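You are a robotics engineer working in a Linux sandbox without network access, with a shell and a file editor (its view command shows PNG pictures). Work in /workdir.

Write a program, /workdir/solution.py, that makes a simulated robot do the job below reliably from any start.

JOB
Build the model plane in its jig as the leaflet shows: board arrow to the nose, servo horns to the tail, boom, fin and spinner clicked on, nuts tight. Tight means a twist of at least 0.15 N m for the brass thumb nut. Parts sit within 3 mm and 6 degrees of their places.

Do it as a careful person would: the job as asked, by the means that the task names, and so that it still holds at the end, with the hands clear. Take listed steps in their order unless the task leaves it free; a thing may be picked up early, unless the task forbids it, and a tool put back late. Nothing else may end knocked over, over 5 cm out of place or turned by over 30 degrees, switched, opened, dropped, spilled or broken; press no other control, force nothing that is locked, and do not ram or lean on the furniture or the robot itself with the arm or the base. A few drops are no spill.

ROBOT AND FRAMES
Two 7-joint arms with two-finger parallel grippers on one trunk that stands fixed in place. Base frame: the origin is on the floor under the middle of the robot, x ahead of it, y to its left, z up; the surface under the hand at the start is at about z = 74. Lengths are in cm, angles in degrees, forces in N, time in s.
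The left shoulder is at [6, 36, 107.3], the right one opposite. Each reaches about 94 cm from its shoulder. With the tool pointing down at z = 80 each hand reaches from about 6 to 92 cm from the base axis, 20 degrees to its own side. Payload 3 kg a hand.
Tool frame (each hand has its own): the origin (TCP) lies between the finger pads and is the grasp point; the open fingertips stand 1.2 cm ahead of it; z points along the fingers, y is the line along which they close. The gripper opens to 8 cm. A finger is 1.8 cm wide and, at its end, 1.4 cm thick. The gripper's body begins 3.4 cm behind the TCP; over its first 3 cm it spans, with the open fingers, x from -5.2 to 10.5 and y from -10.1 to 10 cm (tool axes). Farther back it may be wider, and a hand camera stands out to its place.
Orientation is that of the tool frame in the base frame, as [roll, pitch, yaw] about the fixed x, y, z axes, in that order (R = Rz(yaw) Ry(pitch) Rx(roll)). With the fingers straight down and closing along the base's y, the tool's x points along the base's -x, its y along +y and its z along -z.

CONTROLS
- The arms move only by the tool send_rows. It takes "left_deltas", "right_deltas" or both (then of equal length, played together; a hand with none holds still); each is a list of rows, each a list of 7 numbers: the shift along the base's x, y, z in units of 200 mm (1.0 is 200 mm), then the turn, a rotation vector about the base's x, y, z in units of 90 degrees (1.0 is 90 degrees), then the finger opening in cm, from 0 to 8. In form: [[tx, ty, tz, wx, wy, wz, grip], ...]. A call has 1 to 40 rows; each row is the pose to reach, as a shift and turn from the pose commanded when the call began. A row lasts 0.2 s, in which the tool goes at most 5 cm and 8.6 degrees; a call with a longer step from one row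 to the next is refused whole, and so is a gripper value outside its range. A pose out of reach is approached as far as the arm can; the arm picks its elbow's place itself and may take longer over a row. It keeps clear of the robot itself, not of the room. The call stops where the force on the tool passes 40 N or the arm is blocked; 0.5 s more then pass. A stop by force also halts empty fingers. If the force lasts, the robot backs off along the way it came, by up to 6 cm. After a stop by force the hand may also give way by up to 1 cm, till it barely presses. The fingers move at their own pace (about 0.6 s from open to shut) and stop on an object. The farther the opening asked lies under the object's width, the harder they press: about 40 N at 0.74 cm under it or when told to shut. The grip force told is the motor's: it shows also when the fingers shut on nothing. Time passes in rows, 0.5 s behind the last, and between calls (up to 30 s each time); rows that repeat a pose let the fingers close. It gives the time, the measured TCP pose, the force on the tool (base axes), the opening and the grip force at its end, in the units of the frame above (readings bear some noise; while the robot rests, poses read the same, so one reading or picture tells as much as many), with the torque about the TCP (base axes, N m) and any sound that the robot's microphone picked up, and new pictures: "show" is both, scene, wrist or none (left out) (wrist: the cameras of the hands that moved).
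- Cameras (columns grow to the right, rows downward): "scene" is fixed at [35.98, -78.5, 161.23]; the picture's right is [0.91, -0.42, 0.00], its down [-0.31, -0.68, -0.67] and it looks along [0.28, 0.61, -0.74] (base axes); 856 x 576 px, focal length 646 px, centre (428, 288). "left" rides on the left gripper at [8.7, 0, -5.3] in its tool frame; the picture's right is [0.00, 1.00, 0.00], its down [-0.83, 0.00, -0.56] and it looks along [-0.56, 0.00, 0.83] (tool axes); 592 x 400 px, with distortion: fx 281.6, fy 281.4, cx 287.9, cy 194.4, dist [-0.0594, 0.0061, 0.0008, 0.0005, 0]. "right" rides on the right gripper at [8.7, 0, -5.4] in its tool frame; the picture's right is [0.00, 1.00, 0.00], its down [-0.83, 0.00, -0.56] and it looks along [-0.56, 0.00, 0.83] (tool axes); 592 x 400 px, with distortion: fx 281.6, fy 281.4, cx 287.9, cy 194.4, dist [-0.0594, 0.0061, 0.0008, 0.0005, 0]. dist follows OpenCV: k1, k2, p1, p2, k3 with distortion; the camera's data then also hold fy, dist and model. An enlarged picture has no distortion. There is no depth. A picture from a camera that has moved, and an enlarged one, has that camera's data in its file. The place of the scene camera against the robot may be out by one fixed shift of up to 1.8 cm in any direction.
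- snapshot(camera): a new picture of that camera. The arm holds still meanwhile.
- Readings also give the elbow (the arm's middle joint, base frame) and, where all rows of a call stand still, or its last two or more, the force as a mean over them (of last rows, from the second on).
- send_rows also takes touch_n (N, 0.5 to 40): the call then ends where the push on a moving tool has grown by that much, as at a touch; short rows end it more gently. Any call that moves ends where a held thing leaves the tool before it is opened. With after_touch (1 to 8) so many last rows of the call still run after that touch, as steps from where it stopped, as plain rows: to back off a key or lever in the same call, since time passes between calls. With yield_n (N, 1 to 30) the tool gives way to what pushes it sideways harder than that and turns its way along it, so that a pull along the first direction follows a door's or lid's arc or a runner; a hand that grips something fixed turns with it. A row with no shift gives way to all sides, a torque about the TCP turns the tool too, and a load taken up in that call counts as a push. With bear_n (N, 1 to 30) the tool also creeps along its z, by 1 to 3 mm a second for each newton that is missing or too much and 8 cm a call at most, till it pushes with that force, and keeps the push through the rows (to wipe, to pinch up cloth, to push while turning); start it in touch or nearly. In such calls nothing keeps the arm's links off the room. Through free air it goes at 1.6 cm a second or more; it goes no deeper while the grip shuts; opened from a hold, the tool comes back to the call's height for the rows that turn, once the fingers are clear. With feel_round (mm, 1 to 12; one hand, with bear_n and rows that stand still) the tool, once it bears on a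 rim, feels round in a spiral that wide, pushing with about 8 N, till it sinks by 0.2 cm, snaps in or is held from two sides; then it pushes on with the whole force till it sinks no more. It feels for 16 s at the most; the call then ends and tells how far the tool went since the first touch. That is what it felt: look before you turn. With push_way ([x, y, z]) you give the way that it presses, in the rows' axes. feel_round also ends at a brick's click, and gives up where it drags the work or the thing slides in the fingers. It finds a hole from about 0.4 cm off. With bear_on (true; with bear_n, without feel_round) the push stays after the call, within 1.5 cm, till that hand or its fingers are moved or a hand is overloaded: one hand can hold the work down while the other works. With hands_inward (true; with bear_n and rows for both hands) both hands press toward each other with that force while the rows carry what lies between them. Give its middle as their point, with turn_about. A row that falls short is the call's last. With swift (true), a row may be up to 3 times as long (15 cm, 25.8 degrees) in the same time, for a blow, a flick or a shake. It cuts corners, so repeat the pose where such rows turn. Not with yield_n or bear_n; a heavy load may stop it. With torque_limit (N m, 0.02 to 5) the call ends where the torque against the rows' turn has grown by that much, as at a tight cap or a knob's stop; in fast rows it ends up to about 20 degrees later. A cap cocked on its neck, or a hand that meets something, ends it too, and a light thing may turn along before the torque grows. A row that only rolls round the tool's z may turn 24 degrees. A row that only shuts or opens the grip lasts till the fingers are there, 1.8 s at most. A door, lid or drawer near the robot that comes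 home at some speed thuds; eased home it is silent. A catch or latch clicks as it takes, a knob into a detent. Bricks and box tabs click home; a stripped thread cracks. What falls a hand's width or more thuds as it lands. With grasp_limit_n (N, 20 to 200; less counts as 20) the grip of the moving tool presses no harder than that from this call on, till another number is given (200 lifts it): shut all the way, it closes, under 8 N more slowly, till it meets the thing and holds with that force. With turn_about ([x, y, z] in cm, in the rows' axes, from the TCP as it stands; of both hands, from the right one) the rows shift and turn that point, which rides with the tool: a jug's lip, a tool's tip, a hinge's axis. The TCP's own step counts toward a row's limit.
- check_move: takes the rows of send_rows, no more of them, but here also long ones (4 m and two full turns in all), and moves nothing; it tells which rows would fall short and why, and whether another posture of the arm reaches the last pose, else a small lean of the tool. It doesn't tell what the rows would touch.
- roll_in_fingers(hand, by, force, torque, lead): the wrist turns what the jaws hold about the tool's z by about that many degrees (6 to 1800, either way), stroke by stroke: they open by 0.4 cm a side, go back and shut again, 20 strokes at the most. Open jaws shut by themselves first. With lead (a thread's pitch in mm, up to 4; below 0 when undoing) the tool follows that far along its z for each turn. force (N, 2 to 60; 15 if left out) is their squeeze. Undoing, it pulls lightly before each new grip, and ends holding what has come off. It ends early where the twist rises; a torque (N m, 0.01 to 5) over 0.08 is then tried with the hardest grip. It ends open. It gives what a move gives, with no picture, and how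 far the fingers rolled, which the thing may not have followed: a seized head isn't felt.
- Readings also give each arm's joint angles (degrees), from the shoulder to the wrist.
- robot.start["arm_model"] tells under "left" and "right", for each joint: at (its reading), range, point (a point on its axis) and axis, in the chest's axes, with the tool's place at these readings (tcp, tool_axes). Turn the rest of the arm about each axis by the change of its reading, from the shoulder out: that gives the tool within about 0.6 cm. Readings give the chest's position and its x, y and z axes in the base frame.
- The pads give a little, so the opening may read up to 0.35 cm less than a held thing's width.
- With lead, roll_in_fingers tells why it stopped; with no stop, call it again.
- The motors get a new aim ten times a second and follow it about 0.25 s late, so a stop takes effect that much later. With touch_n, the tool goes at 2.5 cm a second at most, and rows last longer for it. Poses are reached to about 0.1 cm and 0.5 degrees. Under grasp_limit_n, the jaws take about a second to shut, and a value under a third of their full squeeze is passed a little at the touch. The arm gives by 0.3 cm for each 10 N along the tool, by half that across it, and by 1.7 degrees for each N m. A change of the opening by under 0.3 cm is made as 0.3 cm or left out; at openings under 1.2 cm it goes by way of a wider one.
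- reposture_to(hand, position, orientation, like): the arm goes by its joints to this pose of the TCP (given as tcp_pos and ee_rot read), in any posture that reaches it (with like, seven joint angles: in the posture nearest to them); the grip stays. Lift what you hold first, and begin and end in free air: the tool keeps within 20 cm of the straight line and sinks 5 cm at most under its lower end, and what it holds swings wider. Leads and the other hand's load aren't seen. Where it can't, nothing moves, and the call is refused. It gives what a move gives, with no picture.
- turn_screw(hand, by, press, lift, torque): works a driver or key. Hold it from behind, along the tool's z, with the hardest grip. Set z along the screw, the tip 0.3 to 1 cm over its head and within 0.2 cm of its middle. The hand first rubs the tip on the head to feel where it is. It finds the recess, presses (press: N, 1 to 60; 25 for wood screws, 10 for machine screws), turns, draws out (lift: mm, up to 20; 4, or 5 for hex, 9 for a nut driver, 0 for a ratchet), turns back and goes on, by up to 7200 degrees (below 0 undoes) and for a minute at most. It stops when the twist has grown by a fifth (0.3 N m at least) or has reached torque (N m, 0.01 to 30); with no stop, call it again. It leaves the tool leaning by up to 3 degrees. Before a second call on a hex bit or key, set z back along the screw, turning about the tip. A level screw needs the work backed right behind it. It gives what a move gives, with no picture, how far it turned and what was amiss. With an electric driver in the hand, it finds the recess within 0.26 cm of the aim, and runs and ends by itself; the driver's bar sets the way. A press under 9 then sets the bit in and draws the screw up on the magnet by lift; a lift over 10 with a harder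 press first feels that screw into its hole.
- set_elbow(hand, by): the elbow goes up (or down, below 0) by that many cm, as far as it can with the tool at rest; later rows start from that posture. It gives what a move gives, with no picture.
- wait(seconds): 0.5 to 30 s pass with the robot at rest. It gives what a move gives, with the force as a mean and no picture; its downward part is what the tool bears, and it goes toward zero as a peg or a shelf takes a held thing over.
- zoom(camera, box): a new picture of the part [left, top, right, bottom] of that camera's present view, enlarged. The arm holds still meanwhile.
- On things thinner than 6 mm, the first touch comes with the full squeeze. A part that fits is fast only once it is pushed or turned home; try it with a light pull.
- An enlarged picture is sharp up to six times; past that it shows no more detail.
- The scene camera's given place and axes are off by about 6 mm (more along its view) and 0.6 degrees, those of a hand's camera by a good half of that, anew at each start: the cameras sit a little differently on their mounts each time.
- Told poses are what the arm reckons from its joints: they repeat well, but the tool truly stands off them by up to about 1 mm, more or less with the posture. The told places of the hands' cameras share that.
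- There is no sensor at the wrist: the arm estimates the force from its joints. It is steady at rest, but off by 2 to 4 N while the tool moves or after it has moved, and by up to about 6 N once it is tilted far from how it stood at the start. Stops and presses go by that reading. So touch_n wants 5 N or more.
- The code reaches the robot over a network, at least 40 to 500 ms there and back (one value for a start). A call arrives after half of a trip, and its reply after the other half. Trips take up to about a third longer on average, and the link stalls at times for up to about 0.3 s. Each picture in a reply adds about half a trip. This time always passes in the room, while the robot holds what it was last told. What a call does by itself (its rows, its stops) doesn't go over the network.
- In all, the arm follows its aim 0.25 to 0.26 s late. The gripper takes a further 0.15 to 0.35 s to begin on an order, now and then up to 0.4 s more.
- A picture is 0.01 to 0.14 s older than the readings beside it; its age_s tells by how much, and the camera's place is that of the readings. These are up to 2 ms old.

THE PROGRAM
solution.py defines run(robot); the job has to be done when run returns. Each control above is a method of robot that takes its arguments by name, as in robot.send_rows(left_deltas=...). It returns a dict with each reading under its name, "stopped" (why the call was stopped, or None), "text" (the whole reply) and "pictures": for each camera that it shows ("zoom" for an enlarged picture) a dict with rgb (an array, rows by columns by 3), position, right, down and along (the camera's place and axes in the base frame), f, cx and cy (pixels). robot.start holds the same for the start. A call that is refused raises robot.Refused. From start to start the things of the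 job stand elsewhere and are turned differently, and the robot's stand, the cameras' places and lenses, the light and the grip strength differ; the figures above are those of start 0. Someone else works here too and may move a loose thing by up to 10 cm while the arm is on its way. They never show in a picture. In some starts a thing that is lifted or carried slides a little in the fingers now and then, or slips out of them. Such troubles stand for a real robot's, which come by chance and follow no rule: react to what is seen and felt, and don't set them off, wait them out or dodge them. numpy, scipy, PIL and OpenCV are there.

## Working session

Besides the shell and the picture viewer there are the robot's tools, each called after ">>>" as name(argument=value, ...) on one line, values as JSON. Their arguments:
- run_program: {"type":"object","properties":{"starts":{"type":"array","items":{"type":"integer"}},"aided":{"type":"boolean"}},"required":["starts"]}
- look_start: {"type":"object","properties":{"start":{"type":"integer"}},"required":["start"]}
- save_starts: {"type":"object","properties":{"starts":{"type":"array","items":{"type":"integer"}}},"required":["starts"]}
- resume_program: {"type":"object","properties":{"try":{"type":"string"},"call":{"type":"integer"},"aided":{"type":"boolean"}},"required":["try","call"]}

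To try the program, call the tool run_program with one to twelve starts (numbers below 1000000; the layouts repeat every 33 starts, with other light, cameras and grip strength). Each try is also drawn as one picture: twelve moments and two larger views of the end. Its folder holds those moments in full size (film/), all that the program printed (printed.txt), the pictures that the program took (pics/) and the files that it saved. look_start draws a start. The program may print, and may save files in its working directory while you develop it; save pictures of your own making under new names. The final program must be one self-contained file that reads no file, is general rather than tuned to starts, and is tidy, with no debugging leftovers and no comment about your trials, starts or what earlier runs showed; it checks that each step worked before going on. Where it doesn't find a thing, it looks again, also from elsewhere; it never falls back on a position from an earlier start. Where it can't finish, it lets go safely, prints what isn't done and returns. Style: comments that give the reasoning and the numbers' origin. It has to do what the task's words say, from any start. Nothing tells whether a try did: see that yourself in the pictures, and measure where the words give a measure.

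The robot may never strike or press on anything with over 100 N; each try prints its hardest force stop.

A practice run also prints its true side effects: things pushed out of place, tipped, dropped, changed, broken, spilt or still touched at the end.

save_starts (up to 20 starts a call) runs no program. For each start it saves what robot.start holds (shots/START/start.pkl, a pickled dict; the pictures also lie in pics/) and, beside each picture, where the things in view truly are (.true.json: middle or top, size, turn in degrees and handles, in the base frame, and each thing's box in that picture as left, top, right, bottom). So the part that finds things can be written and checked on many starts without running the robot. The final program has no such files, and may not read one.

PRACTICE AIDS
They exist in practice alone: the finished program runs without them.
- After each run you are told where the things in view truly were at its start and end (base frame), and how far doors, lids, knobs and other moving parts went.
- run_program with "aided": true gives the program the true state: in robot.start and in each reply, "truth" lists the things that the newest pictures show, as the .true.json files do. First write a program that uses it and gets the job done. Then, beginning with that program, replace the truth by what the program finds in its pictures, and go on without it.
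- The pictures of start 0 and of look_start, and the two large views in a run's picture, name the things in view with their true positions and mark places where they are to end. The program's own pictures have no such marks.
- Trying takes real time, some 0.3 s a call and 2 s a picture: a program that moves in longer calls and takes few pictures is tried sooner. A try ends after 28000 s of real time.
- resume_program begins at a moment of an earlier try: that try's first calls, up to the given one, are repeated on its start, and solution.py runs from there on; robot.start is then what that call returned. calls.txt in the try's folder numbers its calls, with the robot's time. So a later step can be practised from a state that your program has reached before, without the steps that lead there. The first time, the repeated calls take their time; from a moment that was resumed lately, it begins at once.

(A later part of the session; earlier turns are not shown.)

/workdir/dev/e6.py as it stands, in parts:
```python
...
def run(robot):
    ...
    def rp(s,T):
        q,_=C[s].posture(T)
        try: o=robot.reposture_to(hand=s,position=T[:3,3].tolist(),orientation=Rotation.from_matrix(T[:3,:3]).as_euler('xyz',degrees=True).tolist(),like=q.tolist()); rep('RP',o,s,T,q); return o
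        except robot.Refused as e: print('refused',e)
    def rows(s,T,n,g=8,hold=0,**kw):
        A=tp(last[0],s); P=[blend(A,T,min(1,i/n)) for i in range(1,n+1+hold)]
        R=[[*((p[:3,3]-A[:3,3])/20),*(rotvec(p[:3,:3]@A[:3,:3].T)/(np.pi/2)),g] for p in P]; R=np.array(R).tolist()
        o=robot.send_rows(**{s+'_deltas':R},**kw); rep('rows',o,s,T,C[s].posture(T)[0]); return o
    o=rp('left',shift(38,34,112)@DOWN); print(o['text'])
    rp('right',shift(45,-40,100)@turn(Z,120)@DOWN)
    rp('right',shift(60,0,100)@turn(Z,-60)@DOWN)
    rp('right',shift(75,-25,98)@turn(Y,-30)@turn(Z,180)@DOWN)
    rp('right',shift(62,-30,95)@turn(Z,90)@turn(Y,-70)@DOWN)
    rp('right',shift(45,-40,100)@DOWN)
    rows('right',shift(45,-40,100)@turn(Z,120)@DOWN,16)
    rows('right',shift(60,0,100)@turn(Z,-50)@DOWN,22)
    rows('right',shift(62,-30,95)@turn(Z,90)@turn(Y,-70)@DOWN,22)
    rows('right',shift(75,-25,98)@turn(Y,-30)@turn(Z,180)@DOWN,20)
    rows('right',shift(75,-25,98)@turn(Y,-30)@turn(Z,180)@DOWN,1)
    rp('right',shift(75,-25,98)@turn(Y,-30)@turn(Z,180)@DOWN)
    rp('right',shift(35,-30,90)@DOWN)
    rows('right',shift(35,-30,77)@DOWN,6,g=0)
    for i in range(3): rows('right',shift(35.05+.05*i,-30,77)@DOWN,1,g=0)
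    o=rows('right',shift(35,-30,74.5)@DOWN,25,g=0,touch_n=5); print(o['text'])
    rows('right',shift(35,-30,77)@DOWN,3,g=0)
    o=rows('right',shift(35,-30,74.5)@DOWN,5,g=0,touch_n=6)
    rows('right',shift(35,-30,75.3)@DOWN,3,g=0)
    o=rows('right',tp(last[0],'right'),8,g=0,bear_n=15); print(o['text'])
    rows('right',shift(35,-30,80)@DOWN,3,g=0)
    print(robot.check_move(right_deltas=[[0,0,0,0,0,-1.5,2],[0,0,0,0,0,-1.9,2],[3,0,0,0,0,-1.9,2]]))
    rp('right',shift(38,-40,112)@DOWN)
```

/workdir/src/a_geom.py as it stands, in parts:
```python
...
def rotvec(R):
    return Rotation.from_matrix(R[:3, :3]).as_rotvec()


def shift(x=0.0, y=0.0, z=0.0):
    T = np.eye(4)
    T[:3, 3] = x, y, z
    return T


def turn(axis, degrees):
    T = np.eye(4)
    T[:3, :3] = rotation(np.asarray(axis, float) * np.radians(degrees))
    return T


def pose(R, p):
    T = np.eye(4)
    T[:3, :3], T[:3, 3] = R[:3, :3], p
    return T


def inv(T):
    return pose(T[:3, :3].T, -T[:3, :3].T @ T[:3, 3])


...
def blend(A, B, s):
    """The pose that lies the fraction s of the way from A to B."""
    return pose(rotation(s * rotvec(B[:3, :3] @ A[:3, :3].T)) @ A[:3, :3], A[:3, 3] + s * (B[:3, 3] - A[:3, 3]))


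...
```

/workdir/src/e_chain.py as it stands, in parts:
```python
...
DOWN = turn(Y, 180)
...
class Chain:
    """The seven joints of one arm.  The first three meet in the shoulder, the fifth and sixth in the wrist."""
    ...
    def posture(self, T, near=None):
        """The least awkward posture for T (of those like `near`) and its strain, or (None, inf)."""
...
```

```bash
cd /workdir && python3 - <<'EOF'
s=open('dev/e6.py').read()
a=s.index("    rp('right',shift(45,-40,100)@turn(Z,120)"); b=s.index("    rp('right',shift(35,-30,90)")
s=s[:a]+s[b:]; s=s.replace('35,-30','36,-26').replace('35.05+.05*i,-30','36.05+.05*i,-26').replace("shift(36,-26,90)","shift(40,-26,88)").replace("; print(o['text'])\n    rp","\n    rp")
open('dev/e6.py','w').write(s)
EOF
cat src/a_geom.py src/e_chain.py dev/e6.py > solution.py; head -c 1500 runs/012_start44/printed.txt; cat runs/012_start44/calls.txt
```

```text
RP dt 1.9 None err [-0.03  0.01 -0.05] 0.10 q [  2. -44.   1. 150.   1.  73.   3.] want [  3. -44.   0. 150.   0.  73.   4.] F [0.5, -0.7, -1.0] fk [ 0.05 -0.06  0.06]
t: 1.9
left_tcp_pos: [37.97, 34.01, 111.95]
left_ee_rot: [-179.9, 0.0, 180.0]
left_contact_force: [0.5, -0.7, -1.0]
left_ft_torque: [0.07, 0.02, -0.02]
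left_finger_gap: 8.0
left_grasp_force: 0.0
left_joint angles: [2.5, -43.8, 0.9, 150.5, 0.7, 73.2, 2.8]
left_elbow: [-9.89, 36.61, 135.8]
right_tcp_pos: [63.32, -28.12, 113.13]
right_ee_rot: [180.0, 0.0, 179.9]
right_contact_force: [0.8, -0.7, -0.1]
right_ft_torque: [0.1, 0.03, 0.05]
right_finger_gap: 8.0
right_grasp_force: 0.1
right_joint angles: [5.4, 3.3, 2.5, 105.5, -0.2, 71.2, 8.1]
right_elbow: [15.99, -34.69, 138.41]
chest position: [-0.01, -0.02, 107.31]
chest axes: [[1.0, 0.0001, 0.0], [-0.0001, 1.0, 0.0], [0.0, 0.0, 1.0]]
RP dt 4.0 None err [ 0.01 -0.04  0.02] 0.20 q [  -5.  -22.   -1.  153.   -0.   49. -126.] want [  -6.  -22.   -0.  153.   -0.   49. -126.] F [-1.1, -0.6, 1.1] fk [-0.01 -0.04  0.  ]
RP dt 6.0 None err [ 0.01 -0.02  0.  ] 0.22 q [ 36.  21.  -2. 100.   1.  59.  93.] want [ 37.  21.  -4. 100.   1.  58.  93.] F [-1.4, -1.7, 0.1] fk [-0.03 -0.02 -0.07]
RP dt 6.8 None err [ 0.01 -0.02  0.01] 0.35 q [   6.   22.    2.  114.  -18.   15. -156.] want [   8.   22.   -0.  114.  -16.   15. -157.] F [-1.0, -0.7, 0.6] fk [-0.   -0.08 -0.  ]
RP dt 2.8 None err [-0.04  0.03  0.02] 0.30 q [ -16.   24.    4.  116.   67.   81. -140.] want [ -15.   25.    21 1.9 s reposture_to
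2 5.9 s reposture_to
3 11.9 s reposture_to
4 18.7 s reposture_to
5 21.5 s reposture_to
6 25.6 s reposture_to
7 29.4 s send_rows
8 34.7 s send_rows
9 40.5 s send_rows
10 46.0 s send_rows
11 46.9 s send_rows
12 48.0 s reposture_to
```

>>> run_program(starts=[44])

```text
start 44: the program ran to its end; ended at 24 s after 14 calls; force stops 2, the hardest at 40 N; side effects: none; picture: runs/013_start44/film.png
truly, at the start (base frame, cm): yellow battery middle [63.7, 32.2, 75.1], turned 72.0 degrees; purple receiver middle [53.1, 4.6, 74.9], turned 4.0 degrees; tail servo middle [46.9, 6.1, 75.8], turned 115.0 degrees; tail servo middle [43.9, 25.4, 75.8], turned -178.0 degrees; blue spacer middle [46.6, 13.7, 74.6], turned 103.0 degrees; blue spacer middle [80.8, 5.0, 74.6], turned 156.0 degrees; blue spacer middle [77.2, -0.1, 74.6], turned 4.0 degrees; blue spacer middle [45.5, -27.0, 74.6], turned -64.0 degrees; controller board middle [75.6, -18.3, 74.5], turned 45.0 degrees; cardboard tailplane middle [49.8, 46.7, 74.6], turned 111.0 degrees; green-tipped wing middle [45.6, -41.5, 75.5], turned -69.0 degrees; red-tipped wing middle [77.1, -36.9, 75.5], turned -16.0 degrees; wing bridge middle [91.0, 25.2, 74.4], turned 0.0 degrees; red motor middle [40.7, -2.7, 76.7], turned 160.0 degrees; small propeller middle [79.9, 18.2, 74.5], turned 98.0 degrees; tail boom middle [69.6, 18.7, 75.9], turned -87.0 degrees
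truly, at the end (base frame, cm): yellow battery middle [63.7, 32.2, 75.1], turned 72.0 degrees; purple receiver middle [53.1, 4.6, 74.9], turned 4.0 degrees; tail servo middle [46.9, 6.1, 75.8], turned 115.0 degrees; tail servo middle [43.9, 25.4, 75.8], turned -178.0 degrees; blue spacer middle [46.6, 13.7, 74.6], turned 103.0 degrees; blue spacer middle [80.8, 5.0, 74.6], turned 156.0 degrees; blue spacer middle [77.2, -0.1, 74.6], turned 4.0 degrees; blue spacer middle [45.5, -27.0, 74.6], turned -64.0 degrees; controller board middle [75.6, -18.3, 74.5], turned 45.0 degrees; cardboard tailplane middle [49.8, 46.7, 74.6], turned 111.0 degrees; green-tipped wing middle [45.6, -41.5, 75.5], turned -69.0 degrees; red-tipped wing middle [77.1, -36.9, 75.5], turned -16.0 degrees; wing bridge middle [91.0, 25.2, 74.4], turned 0.0 degrees; red motor middle [40.7, -2.7, 76.7], turned 160.0 degrees; small propeller middle [79.9, 18.2, 74.5], turned 98.0 degrees; tail boom middle [69.6, 18.7, 75.9], turned -87.0 degrees
 the stop); the commanded pose is now the measured one
rows dt 1.3 None err [-0.01  0.01  0.01] 0.30 q [ 18.  13.  -0. 168.  -3.  -1.  20.] want [-11.  15.  15. 163. -59.   5.  62.] F [-0.3, -1.1, -1.1] fk [ 0.07 -0.    0.03]
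rows dt 1.6 stopped in row 5 (right hand): the force on the tool passed its limit at 40 N (the readings are from after the stop); the commanded pose is now the measured one err [0.06 0.02 0.77] 0.20 q [ 18.  18.  -0. 166.  -2.  -4.  20.] want [ -1.  22.   4. 158. -74.   2.  76.] F [0.1, 1.0, -0.1] fk [-0.06 -0.04 -0.03]
rows dt 1.3 None err [ 0.06  0.02 -0.05] 0.20 q [ 18.  18.  -0. 166.  -2.  -4.  20.] want [ 41.  20.  -7. 159.  69.   3. -35.] F [0.6, 0.9, 0.4] fk [-0.03 -0.03  0.01]
rows dt 2.3 None err [ 0.01  0.   -0.01] 0.10 q [ 18.  18.  -1. 166.  -2.  -4.  20.] want [ 41.  20.  -7. 159.  70.   3. -35.] F [0.1, -0.4, 14.7] fk [-0.05 -0.06 -0.02]
t: 20.0
left_tcp_pos: [37.98, 34.02, 111.97]
left_ee_rot: [-179.9, 0.0, 179.9]
left_contact_force: [-0.6, -0.6, -0.9]
left_mean force: [-0.52, -0.62, -1.0]
left_ft_torque: [0.04, 0.01, 0.03]
left_finger_gap: 8.0
left_grasp_force: 0.1
left_joint angles: [2.5, -43.7, 0.9, 150.4, 0.7, 73.3, 2.8]
left_elbow: [-9.82, 36.61, 135.91]
right_tcp_pos: [36.07, -25.98, 75.24]
right_ee_rot: [180.0, 0.1, 179.8]
right_contact_force: [0.1, -0.4, 14.7]
right_mean force: [0.23, -0.46, 14.07]
right_ft_torque: [-0.15, 0.05, 0.1]
right_finger_gap: 0.0
right_grasp_force: 0.0
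right_joint angles: [18.4, 17.9, -0.6, 166.5, -2.3, -4.4, 20.4]
right_elbow: [22.68, -30.49, 134.8]
right joints allow a turn about the tool's z of: [160.0, -290.0]
chest position: [-0.02, -0.01, 107.31]
chest axes: [[1.0, 0.0, 0.0002], [0.0, 1.0, -0.0001], [-0.0002, 0.0001, 1.0]]
stops so far: 2, the hardest at 40 N
rows dt 1.3 None err [-0.08  0.01 -0.55] 0.22 q [ 16.   6.   2. 169.  -2.   4.  19.] want [-37.   9.  44. 167. -42.   9.  48.] F [-1.5, -0.7, -0.6] fk [ 0.   -0.02  0.01]
{'stopped': None, 'text': 'right hand would fall short: row 2, 3 (row 2: joint 7 at its end (1 is at the shoulder); short by 0.0 cm and 14.0 degrees; no clear posture reaches the last pose from here)', 'right hand would fall short': 'row 2, 3 (row 2: joint 7 at its end (1 is at the shoulder); short by 0.0 cm and 14.0 degrees; no clear posture reaches the last pose from here)', 'pictures': {}}
RP dt 2.7 None err [ 0.02 -0.05  0.05] 0.30 q [ -7. -43.  -0. 150.  -0.  73.  -7.] want [ -7. -43.  -0. 150.  -0.  73.  -7.] F [-1.3, 0.4, -0.5] fk [ 0.01 -0.06  0.02]
```

```bash
cd /workdir && grep -n "^rows\|^RP" runs/013_start44/printed.txt | cut -c1-330
```

```text
1:RP dt 1.9 None err [ 0.    0.02 -0.04] 0.10 q [  2. -44.   1. 150.   1.  73.   3.] want [  3. -44.   0. 150.   0.  73.   4.] F [0.2, -0.3, -1.5] fk [ 0.03 -0.06 -0.01]
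2:RP dt 2.5 None err [-0.03  0.02  0.04] 0.22 q [ 15. -10.   1. 164.   0.  25.  16.] want [ 17. -10.  -0. 164.  -0.  25.  16.] F [0.1, 0.1, 0.6] fk [ 0.08 -0.04  0.04]
3:rows dt 1.9 None err [ 0.06 -0.05 -0.07] 0.32 q [ 18.  13.  -0. 168.  -3.  -1.  20.] want [-11.  15.  15. 163. -59.   5.  62.] F [-0.7, -0.3, 1.2] fk [ 0.03 -0.03  0.03]
4:rows dt 0.9 None err [-0.05  0.05  0.03] 0.22 q [ 18.  13.  -0. 168.  -2.  -1.  20.] want [-11.  15.  15. 163. -59.   5.  62.] F [0.6, -0.7, 0.7] fk [ 0.04 -0.03  0.04]
5:rows dt 0.9 None err [ 0.02 -0.05  0.05] 0.22 q [ 18.  13.   0. 168.  -2.  -1.  20.] want [-11.  16.  15. 163. -58.   5.  62.] F [-0.3, -1.3, 0.4] fk [-0.04 -0.02 -0.02]
6:rows dt 0.9 None err [-0.05  0.06 -0.06] 0.32 q [ 18.  13.  -0. 168.  -3.  -1.  20.] want [-11.  16.  15. 163. -58.   5.  62.] F [1.2, -2.1, 0.3] fk [-0.04  0.   -0.02]
7:rows dt 4.5 stopped in row 20 (right hand): the force on the tool passed its limit at 40 N (the readings are from after the stop); the commanded pose is now the measured one err [ 0.06 -0.01  0.75] 0.50 q [ 19.  18.  -1. 167.  -3.  -5.  20.] want [ -1.  22.   4. 158. -74.   2.  76.] F [-1.2, 0.6, -0.6] fk [ 0.03 -0.01  0.02]
30:rows dt 1.3 None err [-0.01  0.01  0.01] 0.30 q [ 18.  13.  -0. 168.  -3.  -1.  20.] want [-11.  15.  15. 163. -59.   5.  62.] F [-0.3, -1.1, -1.1] fk [ 0.07 -0.    0.03]
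31:rows dt 1.6 stopped in row 5 (right hand): the force on the tool passed its limit at 40 N (the readings are from after the stop); the commanded pose is now the measured one err [0.06 0.02 0.77] 0.20 q [ 18.  18.  -0. 166.  -2.  -4.  20.] want [ -1.  22.   4. 158. -74.   2.  76.] F [0.1, 1.0, -0.1] fk [-0.06 -0.04 -0.03]
32:rows dt 1.3 None err [ 0.06  0.02 -0.05] 0.20 q [ 18.  18.  -0. 166.  -2.  -4.  20.] want [ 41.  20.  -7. 159.  69.   3. -35.] F [0.6, 0.9, 0.4] fk [-0.03 -0.03  0.01]
33:rows dt 2.3 None err [ 0.01  0.   -0.01] 0.10 q [ 18.  18.  -1. 166.  -2.  -4.  20.] want [ 41.  20.  -7. 159.  70.   3. -35.] F [0.1, -0.4, 14.7] fk [-0.05 -0.06 -0.02]
57:rows dt 1.3 None err [-0.08  0.01 -0.55] 0.22 q [ 16.   6.   2. 169.  -2.   4.  19.] want [-37.   9.  44. 167. -42.   9.  48.] F [-1.5, -0.7, -0.6] fk [ 0.   -0.02  0.01]
59:RP dt 2.7 None err [ 0.02 -0.05  0.05] 0.30 q [ -7. -43.  -0. 150.  -0.  73.  -7.] want [ -7. -43.  -0. 150.  -0.  73.  -7.] F [-1.3, 0.4, -0.5] fk [ 0.01 -0.06  0.02]
```

```bash
cd /workdir && cat > dev/e7.py <<'EOF'
def tp(o,s): return pose(Rotation.from_euler('xyz',o[s+'_ee_rot'],degrees=True).as_matrix(),o[s+'_tcp_pos'])
def run(robot):
    np.set_printoptions(precision=2,suppress=True,linewidth=200)
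    s='right'; C=Chain(robot.start,s); last=[robot.start]; aim=[None]
    def rep(tag,o,T):
        M=tp(o,s); print(tag,'dt %.1f'%(o['t']-last[0]['t']),(o['stopped'] or '')[:90],'p',M[:3,3],'err',(M[:3,3]-T[:3,3]),np.degrees(rotvec(M@inv(T))),'F',o[s+'_contact_force']); last[0]=o
        aim[0]=M if o['stopped'] else T
    def rp(T):
        q,_=C.posture(T); o=robot.reposture_to(hand=s,position=T[:3,3].tolist(),orientation=Rotation.from_matrix(T[:3,:3]).as_euler('xyz',degrees=True).tolist(),like=q.tolist()); rep('RP',o,T)
    def rows(T,n,g=2,hold=0,tag='rows',**kw):
        A=aim[0]; P=[blend(A,T,min(1,i/n)) for i in range(1,n+1+hold)]
        R=[[*((p[:3,3]-A[:3,3])/20),*(rotvec(p[:3,:3]@A[:3,:3].T)/(np.pi/2)),g] for p in P]; R=np.array(R).tolist()
        o=robot.send_rows(**{s+'_deltas':R},**kw); rep(tag+str(kw),o,T); return o
    P=lambda z,x=60:shift(x,-32,z)@DOWN
    rp(P(88))
    for i in range(2): rows(P(88),1,tag='hold')
    rows(P(77),5)
    for i in range(3): rows(P(77),1,tag='hold')
    for i in range(1,4): rows(P(77,60+.04*i),1,tag='step')
    rows(P(75.4),3)
    for z in (75.3,75.2,75.1,75.0,74.9,74.7): rows(P(z),1,tag='creep')
    for n,tn in ((30,5),(15,5),(15,8),(6,8),(3,8)):
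        rows(P(76),2); rows(P(74.5),n,touch_n=tn,tag=f'n{n}')
    rows(P(75.6),2); rows(P(75.6),6,bear_n=8)
    rows(P(76),2); rows(P(75.0),5,tag='plain')
    rows(P(76),2); rows(P(75.0),1,tag='plainfast')
    rows(P(80),3)
EOF
cat src/a_geom.py src/e_chain.py dev/e7.py > solution.py
```

```text
(no output)
```

>>> run_program(starts=[44])

```text
start 44: the program ran to its end; ended at 42 s after 34 calls; force stops 5, the hardest at 45 N; side effects: none; picture: runs/014_start44/film.png
truly, at the start (base frame, cm): yellow battery middle [63.7, 32.2, 75.1], turned 72.0 degrees; purple receiver middle [53.1, 4.6, 74.9], turned 4.0 degrees; tail servo middle [46.9, 6.1, 75.8], turned 115.0 degrees; tail servo middle [43.9, 25.4, 75.8], turned -178.0 degrees; blue spacer middle [46.6, 13.7, 74.6], turned 103.0 degrees; blue spacer middle [80.8, 5.0, 74.6], turned 156.0 degrees; blue spacer middle [77.2, -0.1, 74.6], turned 4.0 degrees; blue spacer middle [45.5, -27.0, 74.6], turned -64.0 degrees; controller board middle [75.6, -18.3, 74.5], turned 45.0 degrees; cardboard tailplane middle [49.8, 46.7, 74.6], turned 111.0 degrees; green-tipped wing middle [45.6, -41.5, 75.5], turned -69.0 degrees; red-tipped wing middle [77.1, -36.9, 75.5], turned -16.0 degrees; wing bridge middle [91.0, 25.2, 74.4], turned 0.0 degrees; red motor middle [40.7, -2.7, 76.7], turned 160.0 degrees; small propeller middle [79.9, 18.2, 74.5], turned 98.0 degrees; tail boom middle [69.6, 18.7, 75.9], turned -87.0 degrees
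truly, at the end (base frame, cm): yellow battery middle [63.7, 32.2, 75.1], turned 72.0 degrees; purple receiver middle [53.1, 4.6, 74.9], turned 4.0 degrees; tail servo middle [46.9, 6.1, 75.8], turned 115.0 degrees; tail servo middle [43.9, 25.4, 75.8], turned -178.0 degrees; blue spacer middle [46.6, 13.7, 74.6], turned 103.0 degrees; blue spacer middle [80.8, 5.0, 74.6], turned 156.0 degrees; blue spacer middle [77.2, -0.1, 74.6], turned 4.0 degrees; blue spacer middle [45.5, -27.0, 74.6], turned -64.0 degrees; controller board middle [75.6, -18.3, 74.5], turned 45.0 degrees; cardboard tailplane middle [49.8, 46.7, 74.6], turned 111.0 degrees; green-tipped wing middle [45.6, -41.5, 75.5], turned -69.0 degrees; red-tipped wing middle [77.1, -36.9, 75.5], turned -16.0 degrees; wing bridge middle [91.0, 25.2, 74.4], turned 0.0 degrees; red motor middle [40.7, -2.7, 76.7], turned 160.0 degrees; small propeller middle [79.9, 18.2, 74.5], turned 98.0 degrees; tail boom middle [69.6, 18.7, 75.9], turned -87.0 degrees
1 (right hand): the force on the tool passed its limit at 40 N (the reading p [ 60.58 -32.52  76.74] err [ 0.58 -0.52  2.04] [ 3.9  -1.4   0.15] F [-1.0, -1.6, 4.1]
rows{} dt 1.1  p [ 60.02 -32.31  75.98] err [ 0.02 -0.31 -0.02] [-0.7 -0.1 -0.2] F [0.2, -6.3, 3.3]
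n30{'touch_n': 5} dt 1.4 stopped in row 4 (right hand): the force on the tool changed by as much as was asked; the  p [ 59.97 -32.27  75.86] err [-0.03 -0.27  1.36] [-0.3 -0.1 -0.5] F [-0.8, -4.2, 1.5]
rows{} dt 1.1  p [ 59.98 -32.29  75.88] err [-0.02 -0.29 -0.12] [-0.5  0.1 -0.4] F [0.1, -12.8, -3.0]
n15{'touch_n': 5} dt 1.8 stopped in row 5 (right hand): the force on the tool changed by as much as was asked; the  p [ 60.03 -32.19  75.75] err [ 0.03 -0.19  1.25] [ 0.5 -0.  -0.1] F [-0.3, -0.6, -1.0]
rows{} dt 1.1  p [ 60.   -32.27  75.95] err [ 0.   -0.27 -0.05] [-0.3  0.1 -0.2] F [-0.3, -4.8, -1.6]
n15{'touch_n': 8} dt 2.0 stopped in row 7 (right hand): the force on the tool changed by as much as was asked; the  p [ 60.08 -32.21  75.64] err [ 0.08 -0.21  1.14] [ 0.4 -0.  -0.1] F [-0.6, -4.1, 0.4]
rows{} dt 1.1  p [ 60.01 -32.28  75.81] err [ 0.01 -0.28 -0.19] [-0.4  0.2 -0.5] F [2.3, -10.5, -4.1]
n6{'touch_n': 8} dt 1.5 stopped in row 4 (right hand): the force on the tool changed by as much as was asked; the  p [ 60.06 -32.15  75.65] err [ 0.06 -0.15  1.15] [ 0.9  0.2 -0.2] F [-2.5, -1.2, 0.2]
rows{} dt 1.1  p [ 60.   -32.3   75.91] err [ 0.   -0.3  -0.09] [-0.4  0.3 -0.2] F [0.6, -4.8, -1.9]
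n3{'touch_n': 8} dt 1.2 stopped in row 3 (right hand): the force on the tool changed by as much as was asked; the  p [ 60.06 -32.18  75.69] err [ 0.06 -0.18  1.19] [ 0.4  0.2 -0.2] F [-0.1, -3.7, -0.2]
rows{} dt 1.1  p [ 60.01 -32.21  75.72] err [ 0.01 -0.21  0.12] [ 0.1 -0.1 -0.6] F [2.0, -8.0, 0.9]
rows{'bear_n': 8} dt 1.9  p [ 60.03 -32.18  75.26] err [ 0.03 -0.18 -0.34] [ 0.8 -0.3 -0.2] F [-1.3, -11.5, 9.6]
rows{} dt 1.1  p [ 60.02 -32.21  75.3 ] err [ 0.02 -0.21 -0.7 ] [ 0.6 -0.3 -0.3] F [2.1, -11.1, 1.1]
plain{} dt 1.7  p [ 60.04 -32.2   75.25] err [ 0.04 -0.2   0.25] [ 0.7 -0.4 -0.3] F [-5.0, -11.3, 22.6]
rows{} dt 1.1  p [ 60.02 -32.22  75.28] err [ 0.02 -0.22 -0.72] [ 0.6 -0.2 -0.3] F [2.3, -9.5, 1.8]
plainfast{} dt 0.8  p [ 60.04 -32.21  75.25] err [ 0.04 -0.21  0.25] [ 0.6 -0.4 -0.3] F [-6.8, -12.2, 22.0]
rows{} dt 1.4 stopped in row 3 (right hand): the force on the tool passed its limit at 40 N (the reading p [ 59.78 -32.15  77.01] err [-0.22 -0.15 -2.99] [ 0.1 -0.2  0.1] F [-0.8, -0.9, -0.9]
```

```bash
cd /workdir && cut -c1-230 runs/014_start44/printed.txt
```

```text
RP dt 1.7  p [ 60.   -31.95  88.02] err [0.   0.05 0.02] [-0.  -0.1 -0.1] F [-0.4, -1.0, -0.5]
hold{} dt 1.5  p [ 60.01 -31.99  88.03] err [0.01 0.01 0.03] [ 0.   0.  -0.1] F [-1.2, 0.3, -0.6]
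hold{} dt 0.9  p [ 60.01 -31.99  88.03] err [0.01 0.01 0.03] [ 0.   0.  -0.1] F [-1.3, 0.2, -0.4]
rows{} dt 1.9 stopped in row 5 (right hand): the force on the tool passed its limit at 40 N (the reading p [ 60.05 -32.25  77.55] err [ 0.05 -0.25  0.55] [ 3.1  -0.09  0.2 ] F [-0.4, -0.4, 0.4]
hold{} dt 1.0  p [ 60.18 -32.37  77.68] err [ 0.18 -0.37  0.68] [ 1.9  -1.1  -0.08] F [-4.7, -10.7, 13.5]
hold{} dt 0.8  p [ 60.18 -32.36  77.66] err [ 0.18 -0.36  0.66] [ 2.   -1.2  -0.18] F [-3.1, -10.2, 13.1]
hold{} dt 0.9  p [ 60.18 -32.36  77.66] err [ 0.18 -0.36  0.66] [ 2.   -1.2  -0.18] F [-2.7, -10.4, 12.9]
step{} dt 0.9  p [ 60.21 -32.35  77.65] err [ 0.17 -0.35  0.65] [ 2.   -1.2  -0.08] F [-5.3, -10.5, 14.5]
step{} dt 0.9  p [ 60.22 -32.35  77.65] err [ 0.14 -0.35  0.65] [ 2.   -1.2  -0.08] F [-4.9, -10.5, 14.2]
step{} dt 0.9  p [ 60.23 -32.36  77.66] err [ 0.11 -0.36  0.66] [ 2.   -1.2   0.02] F [-5.0, -10.5, 12.4]
rows{} dt 1.3  p [ 60.46 -32.23  77.06] err [ 0.46 -0.23  1.66] [ 4.61 -2.37  0.7 ] F [-6.3, -9.8, 31.6]
creep{} dt 0.9  p [ 60.46 -32.21  77.03] err [ 0.46 -0.21  1.73] [ 4.71 -2.37  0.7 ] F [-5.4, -8.2, 32.2]
creep{} dt 0.9  p [ 60.48 -32.23  76.99] err [ 0.48 -0.23  1.79] [ 4.91 -2.47  0.81] F [-7.1, -7.8, 32.7]
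creep{} dt 0.8  p [ 60.5  -32.23  76.96] err [ 0.5  -0.23  1.86] [ 5.01 -2.47  0.81] F [-7.6, -7.7, 33.2]
creep{} dt 1.2 stopped in row 1 (right hand): the force on the tool passed its limit at 45 N (the reading p [ 60.66 -31.94  76.87] err [0.66 0.06 1.87] [ 6.52 -2.85  1.06] F [0.6, 1.2, 2.1]
creep{} dt 1.4 stopped in row 1 (right hand): the force on the tool passed its limit at 40 N (the reading p [ 60.59 -32.44  77.08] err [ 0.59 -0.44  2.18] [ 4.61 -2.28  0.59] F [-1.0, -0.3, 2.5]
creep{} dt 1.1 stopped in row 1 (right hand): the force on the tool passed its limit at 40 N (the reading p [ 60.58 -32.52  76.74] err [ 0.58 -0.52  2.04] [ 3.9  -1.4   0.15] F [-1.0, -1.6, 4.1]
rows{} dt 1.1  p [ 60.02 -32.31  75.98] err [ 0.02 -0.31 -0.02] [-0.7 -0.1 -0.2] F [0.2, -6.3, 3.3]
n30{'touch_n': 5} dt 1.4 stopped in row 4 (right hand): the force on the tool changed by as much as was asked; the  p [ 59.97 -32.27  75.86] err [-0.03 -0.27  1.36] [-0.3 -0.1 -0.5] F [-0.8, -4.2, 1.5]
rows{} dt 1.1  p [ 59.98 -32.29  75.88] err [-0.02 -0.29 -0.12] [-0.5  0.1 -0.4] F [0.1, -12.8, -3.0]
n15{'touch_n': 5} dt 1.8 stopped in row 5 (right hand): the force on the tool changed by as much as was asked; the  p [ 60.03 -32.19  75.75] err [ 0.03 -0.19  1.25] [ 0.5 -0.  -0.1] F [-0.3, -0.6, -1.0]
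rows{} dt 1.1  p [ 60.   -32.27  75.95] err [ 0.   -0.27 -0.05] [-0.3  0.1 -0.2] F [-0.3, -4.8, -1.6]
n15{'touch_n': 8} dt 2.0 stopped in row 7 (right hand): the force on the tool changed by as much as was asked; the  p [ 60.08 -32.21  75.64] err [ 0.08 -0.21  1.14] [ 0.4 -0.  -0.1] F [-0.6, -4.1, 0.4]
rows{} dt 1.1  p [ 60.01 -32.28  75.81] err [ 0.01 -0.28 -0.19] [-0.4  0.2 -0.5] F [2.3, -10.5, -4.1]
n6{'touch_n': 8} dt 1.5 stopped in row 4 (right hand): the force on the tool changed by as much as was asked; the  p [ 60.06 -32.15  75.65] err [ 0.06 -0.15  1.15] [ 0.9  0.2 -0.2] F [-2.5, -1.2, 0.2]
rows{} dt 1.1  p [ 60.   -32.3   75.91] err [ 0.   -0.3  -0.09] [-0.4  0.3 -0.2] F [0.6, -4.8, -1.9]
n3{'touch_n': 8} dt 1.2 stopped in row 3 (right hand): the force on the tool changed by as much as was asked; the  p [ 60.06 -32.18  75.69] err [ 0.06 -0.18  1.19] [ 0.4  0.2 -0.2] F [-0.1, -3.7, -0.2]
rows{} dt 1.1  p [ 60.01 -32.21  75.72] err [ 0.01 -0.21  0.12] [ 0.1 -0.1 -0.6] F [2.0, -8.0, 0.9]
rows{'bear_n': 8} dt 1.9  p [ 60.03 -32.18  75.26] err [ 0.03 -0.18 -0.34] [ 0.8 -0.3 -0.2] F [-1.3, -11.5, 9.6]
rows{} dt 1.1  p [ 60.02 -32.21  75.3 ] err [ 0.02 -0.21 -0.7 ] [ 0.6 -0.3 -0.3] F [2.1, -11.1, 1.1]
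plain{} dt 1.7  p [ 60.04 -32.2   75.25] err [ 0.04 -0.2   0.25] [ 0.7 -0.4 -0.3] F [-5.0, -11.3, 22.6]
rows{} dt 1.1  p [ 60.02 -32.22  75.28] err [ 0.02 -0.22 -0.72] [ 0.6 -0.2 -0.3] F [2.3, -9.5, 1.8]
plainfast{} dt 0.8  p [ 60.04 -32.21  75.25] err [ 0.04 -0.21  0.25] [ 0.6 -0.4 -0.3] F [-6.8, -12.2, 22.0]
rows{} dt 1.4 stopped in row 3 (right hand): the force on the tool passed its limit at 40 N (the reading p [ 59.78 -32.15  77.01] err [-0.22 -0.15 -2.99] [ 0.1 -0.2  0.1] F [-0.8, -0.9, -0.9]
```

```bash
cd /workdir; ls -la . src dev; wc -l src/*.py
```

```text
.:
total 56
drwxr-xr-x  9 agent agent  4096 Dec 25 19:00 .
drwxr-xr-x 22 root  root   4096 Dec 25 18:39 ..
drwxr-xr-x  2 agent agent  4096 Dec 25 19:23 dev
drwxr-xr-x  2 agent agent  4096 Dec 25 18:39 pics
drwxr-xr-x 16 agent agent  4096 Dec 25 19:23 runs
drwxr-xr-x 25 agent agent  4096 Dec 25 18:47 shots
-rw-r--r--  1 agent agent 14624 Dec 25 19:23 solution.py
drwxr-xr-x  2 agent agent  4096 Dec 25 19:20 src
drwxr-xr-x  3 agent agent  4096 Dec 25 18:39 start0
drwxr-xr-x  2 agent agent  4096 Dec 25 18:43 view

dev:
total 164
drwxr-xr-x 2 agent agent 4096 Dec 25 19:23 .
drwxr-xr-x 9 agent agent 4096 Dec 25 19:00 ..
-rw-r--r-- 1 agent agent 3848 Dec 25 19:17 F23.pkl
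-rw-r--r-- 1 agent agent 1791 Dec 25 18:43 base0.py
-rw-r--r-- 1 agent agent  815 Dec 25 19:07 cal1011.pkl
-rw-r--r-- 1 agent agent 8623 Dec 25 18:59 cal3.pkl
-rw-r--r-- 1 agent agent  655 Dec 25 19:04 cal3b.pkl
-rw-r--r-- 1 agent agent 5780 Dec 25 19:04 dv.py
-rw-r--r-- 1 agent agent  390 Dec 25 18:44 e1.py
-rw-r--r-- 1 agent agent 1924 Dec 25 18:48 e2.py
-rw-r--r-- 1 agent agent 4688 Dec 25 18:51 e3.py
-rw-r--r-- 1 agent agent  226 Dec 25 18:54 e4.py
-rw-r--r-- 1 agent agent 3514 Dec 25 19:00 e5.py
-rw-r--r-- 1 agent agent 1918 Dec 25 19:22 e6.py
-rw-r--r-- 1 agent agent 1629 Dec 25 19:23 e7.py
-rw-r--r-- 1 agent agent 1739 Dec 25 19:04 fus.pkl
-rw-r--r-- 1 agent agent  872 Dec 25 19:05 jig.pkl
-rw-r--r-- 1 agent agent 1207 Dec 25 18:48 kin0.py
-rw-r--r-- 1 agent agent  278 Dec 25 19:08 l11.pkl
-rw-r--r-- 1 agent agent  496 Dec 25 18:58 m1.py
-rw-r--r-- 1 agent agent 1115 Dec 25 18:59 m2.py
-rw-r--r-- 1 agent agent 1317 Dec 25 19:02 m3.py
-rw-r--r-- 1 agent agent 2428 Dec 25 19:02 m4.py
-rw-r--r-- 1 agent agent 1468 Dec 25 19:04 m5.py
-rw-r--r-- 1 agent agent 1265 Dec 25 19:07 m6.py
-rw-r--r-- 1 agent agent  573 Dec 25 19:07 m7.py
-rw-r--r-- 1 agent agent 6998 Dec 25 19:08 m8.py
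-rw-r--r-- 1 agent agent  517 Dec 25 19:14 m9.py
-rw-r--r-- 1 agent agent  662 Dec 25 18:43 mont.py
-rw-r--r-- 1 agent agent  889 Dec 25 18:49 ms.py
-rw-r--r-- 1 agent agent 6503 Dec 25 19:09 parts.pkl
-rw-r--r-- 1 agent agent 1770 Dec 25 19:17 r1.py
-rw-r--r-- 1 agent agent  360 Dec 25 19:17 r2.py
-rw-r--r-- 1 agent agent 3085 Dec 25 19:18 r3.py
-rw-r--r-- 1 agent agent  569 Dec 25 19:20 t1.py

src:
total 40
drwxr-xr-x 2 agent agent 4096 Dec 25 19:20 .
drwxr-xr-x 9 agent agent 4096 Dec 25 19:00 ..
-rw-r--r-- 1 agent agent 7845 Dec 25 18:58 a_geom.py
-rw-r--r-- 1 agent agent 7850 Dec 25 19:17 b_kit.py
-rw-r--r-- 1 agent agent 6965 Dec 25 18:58 c_vision.py
-rw-r--r-- 1 agent agent 5150 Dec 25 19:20 e_chain.py
  186 src/a_geom.py
  158 src/b_kit.py
  132 src/c_vision.py
  101 src/e_chain.py
  577 total
```

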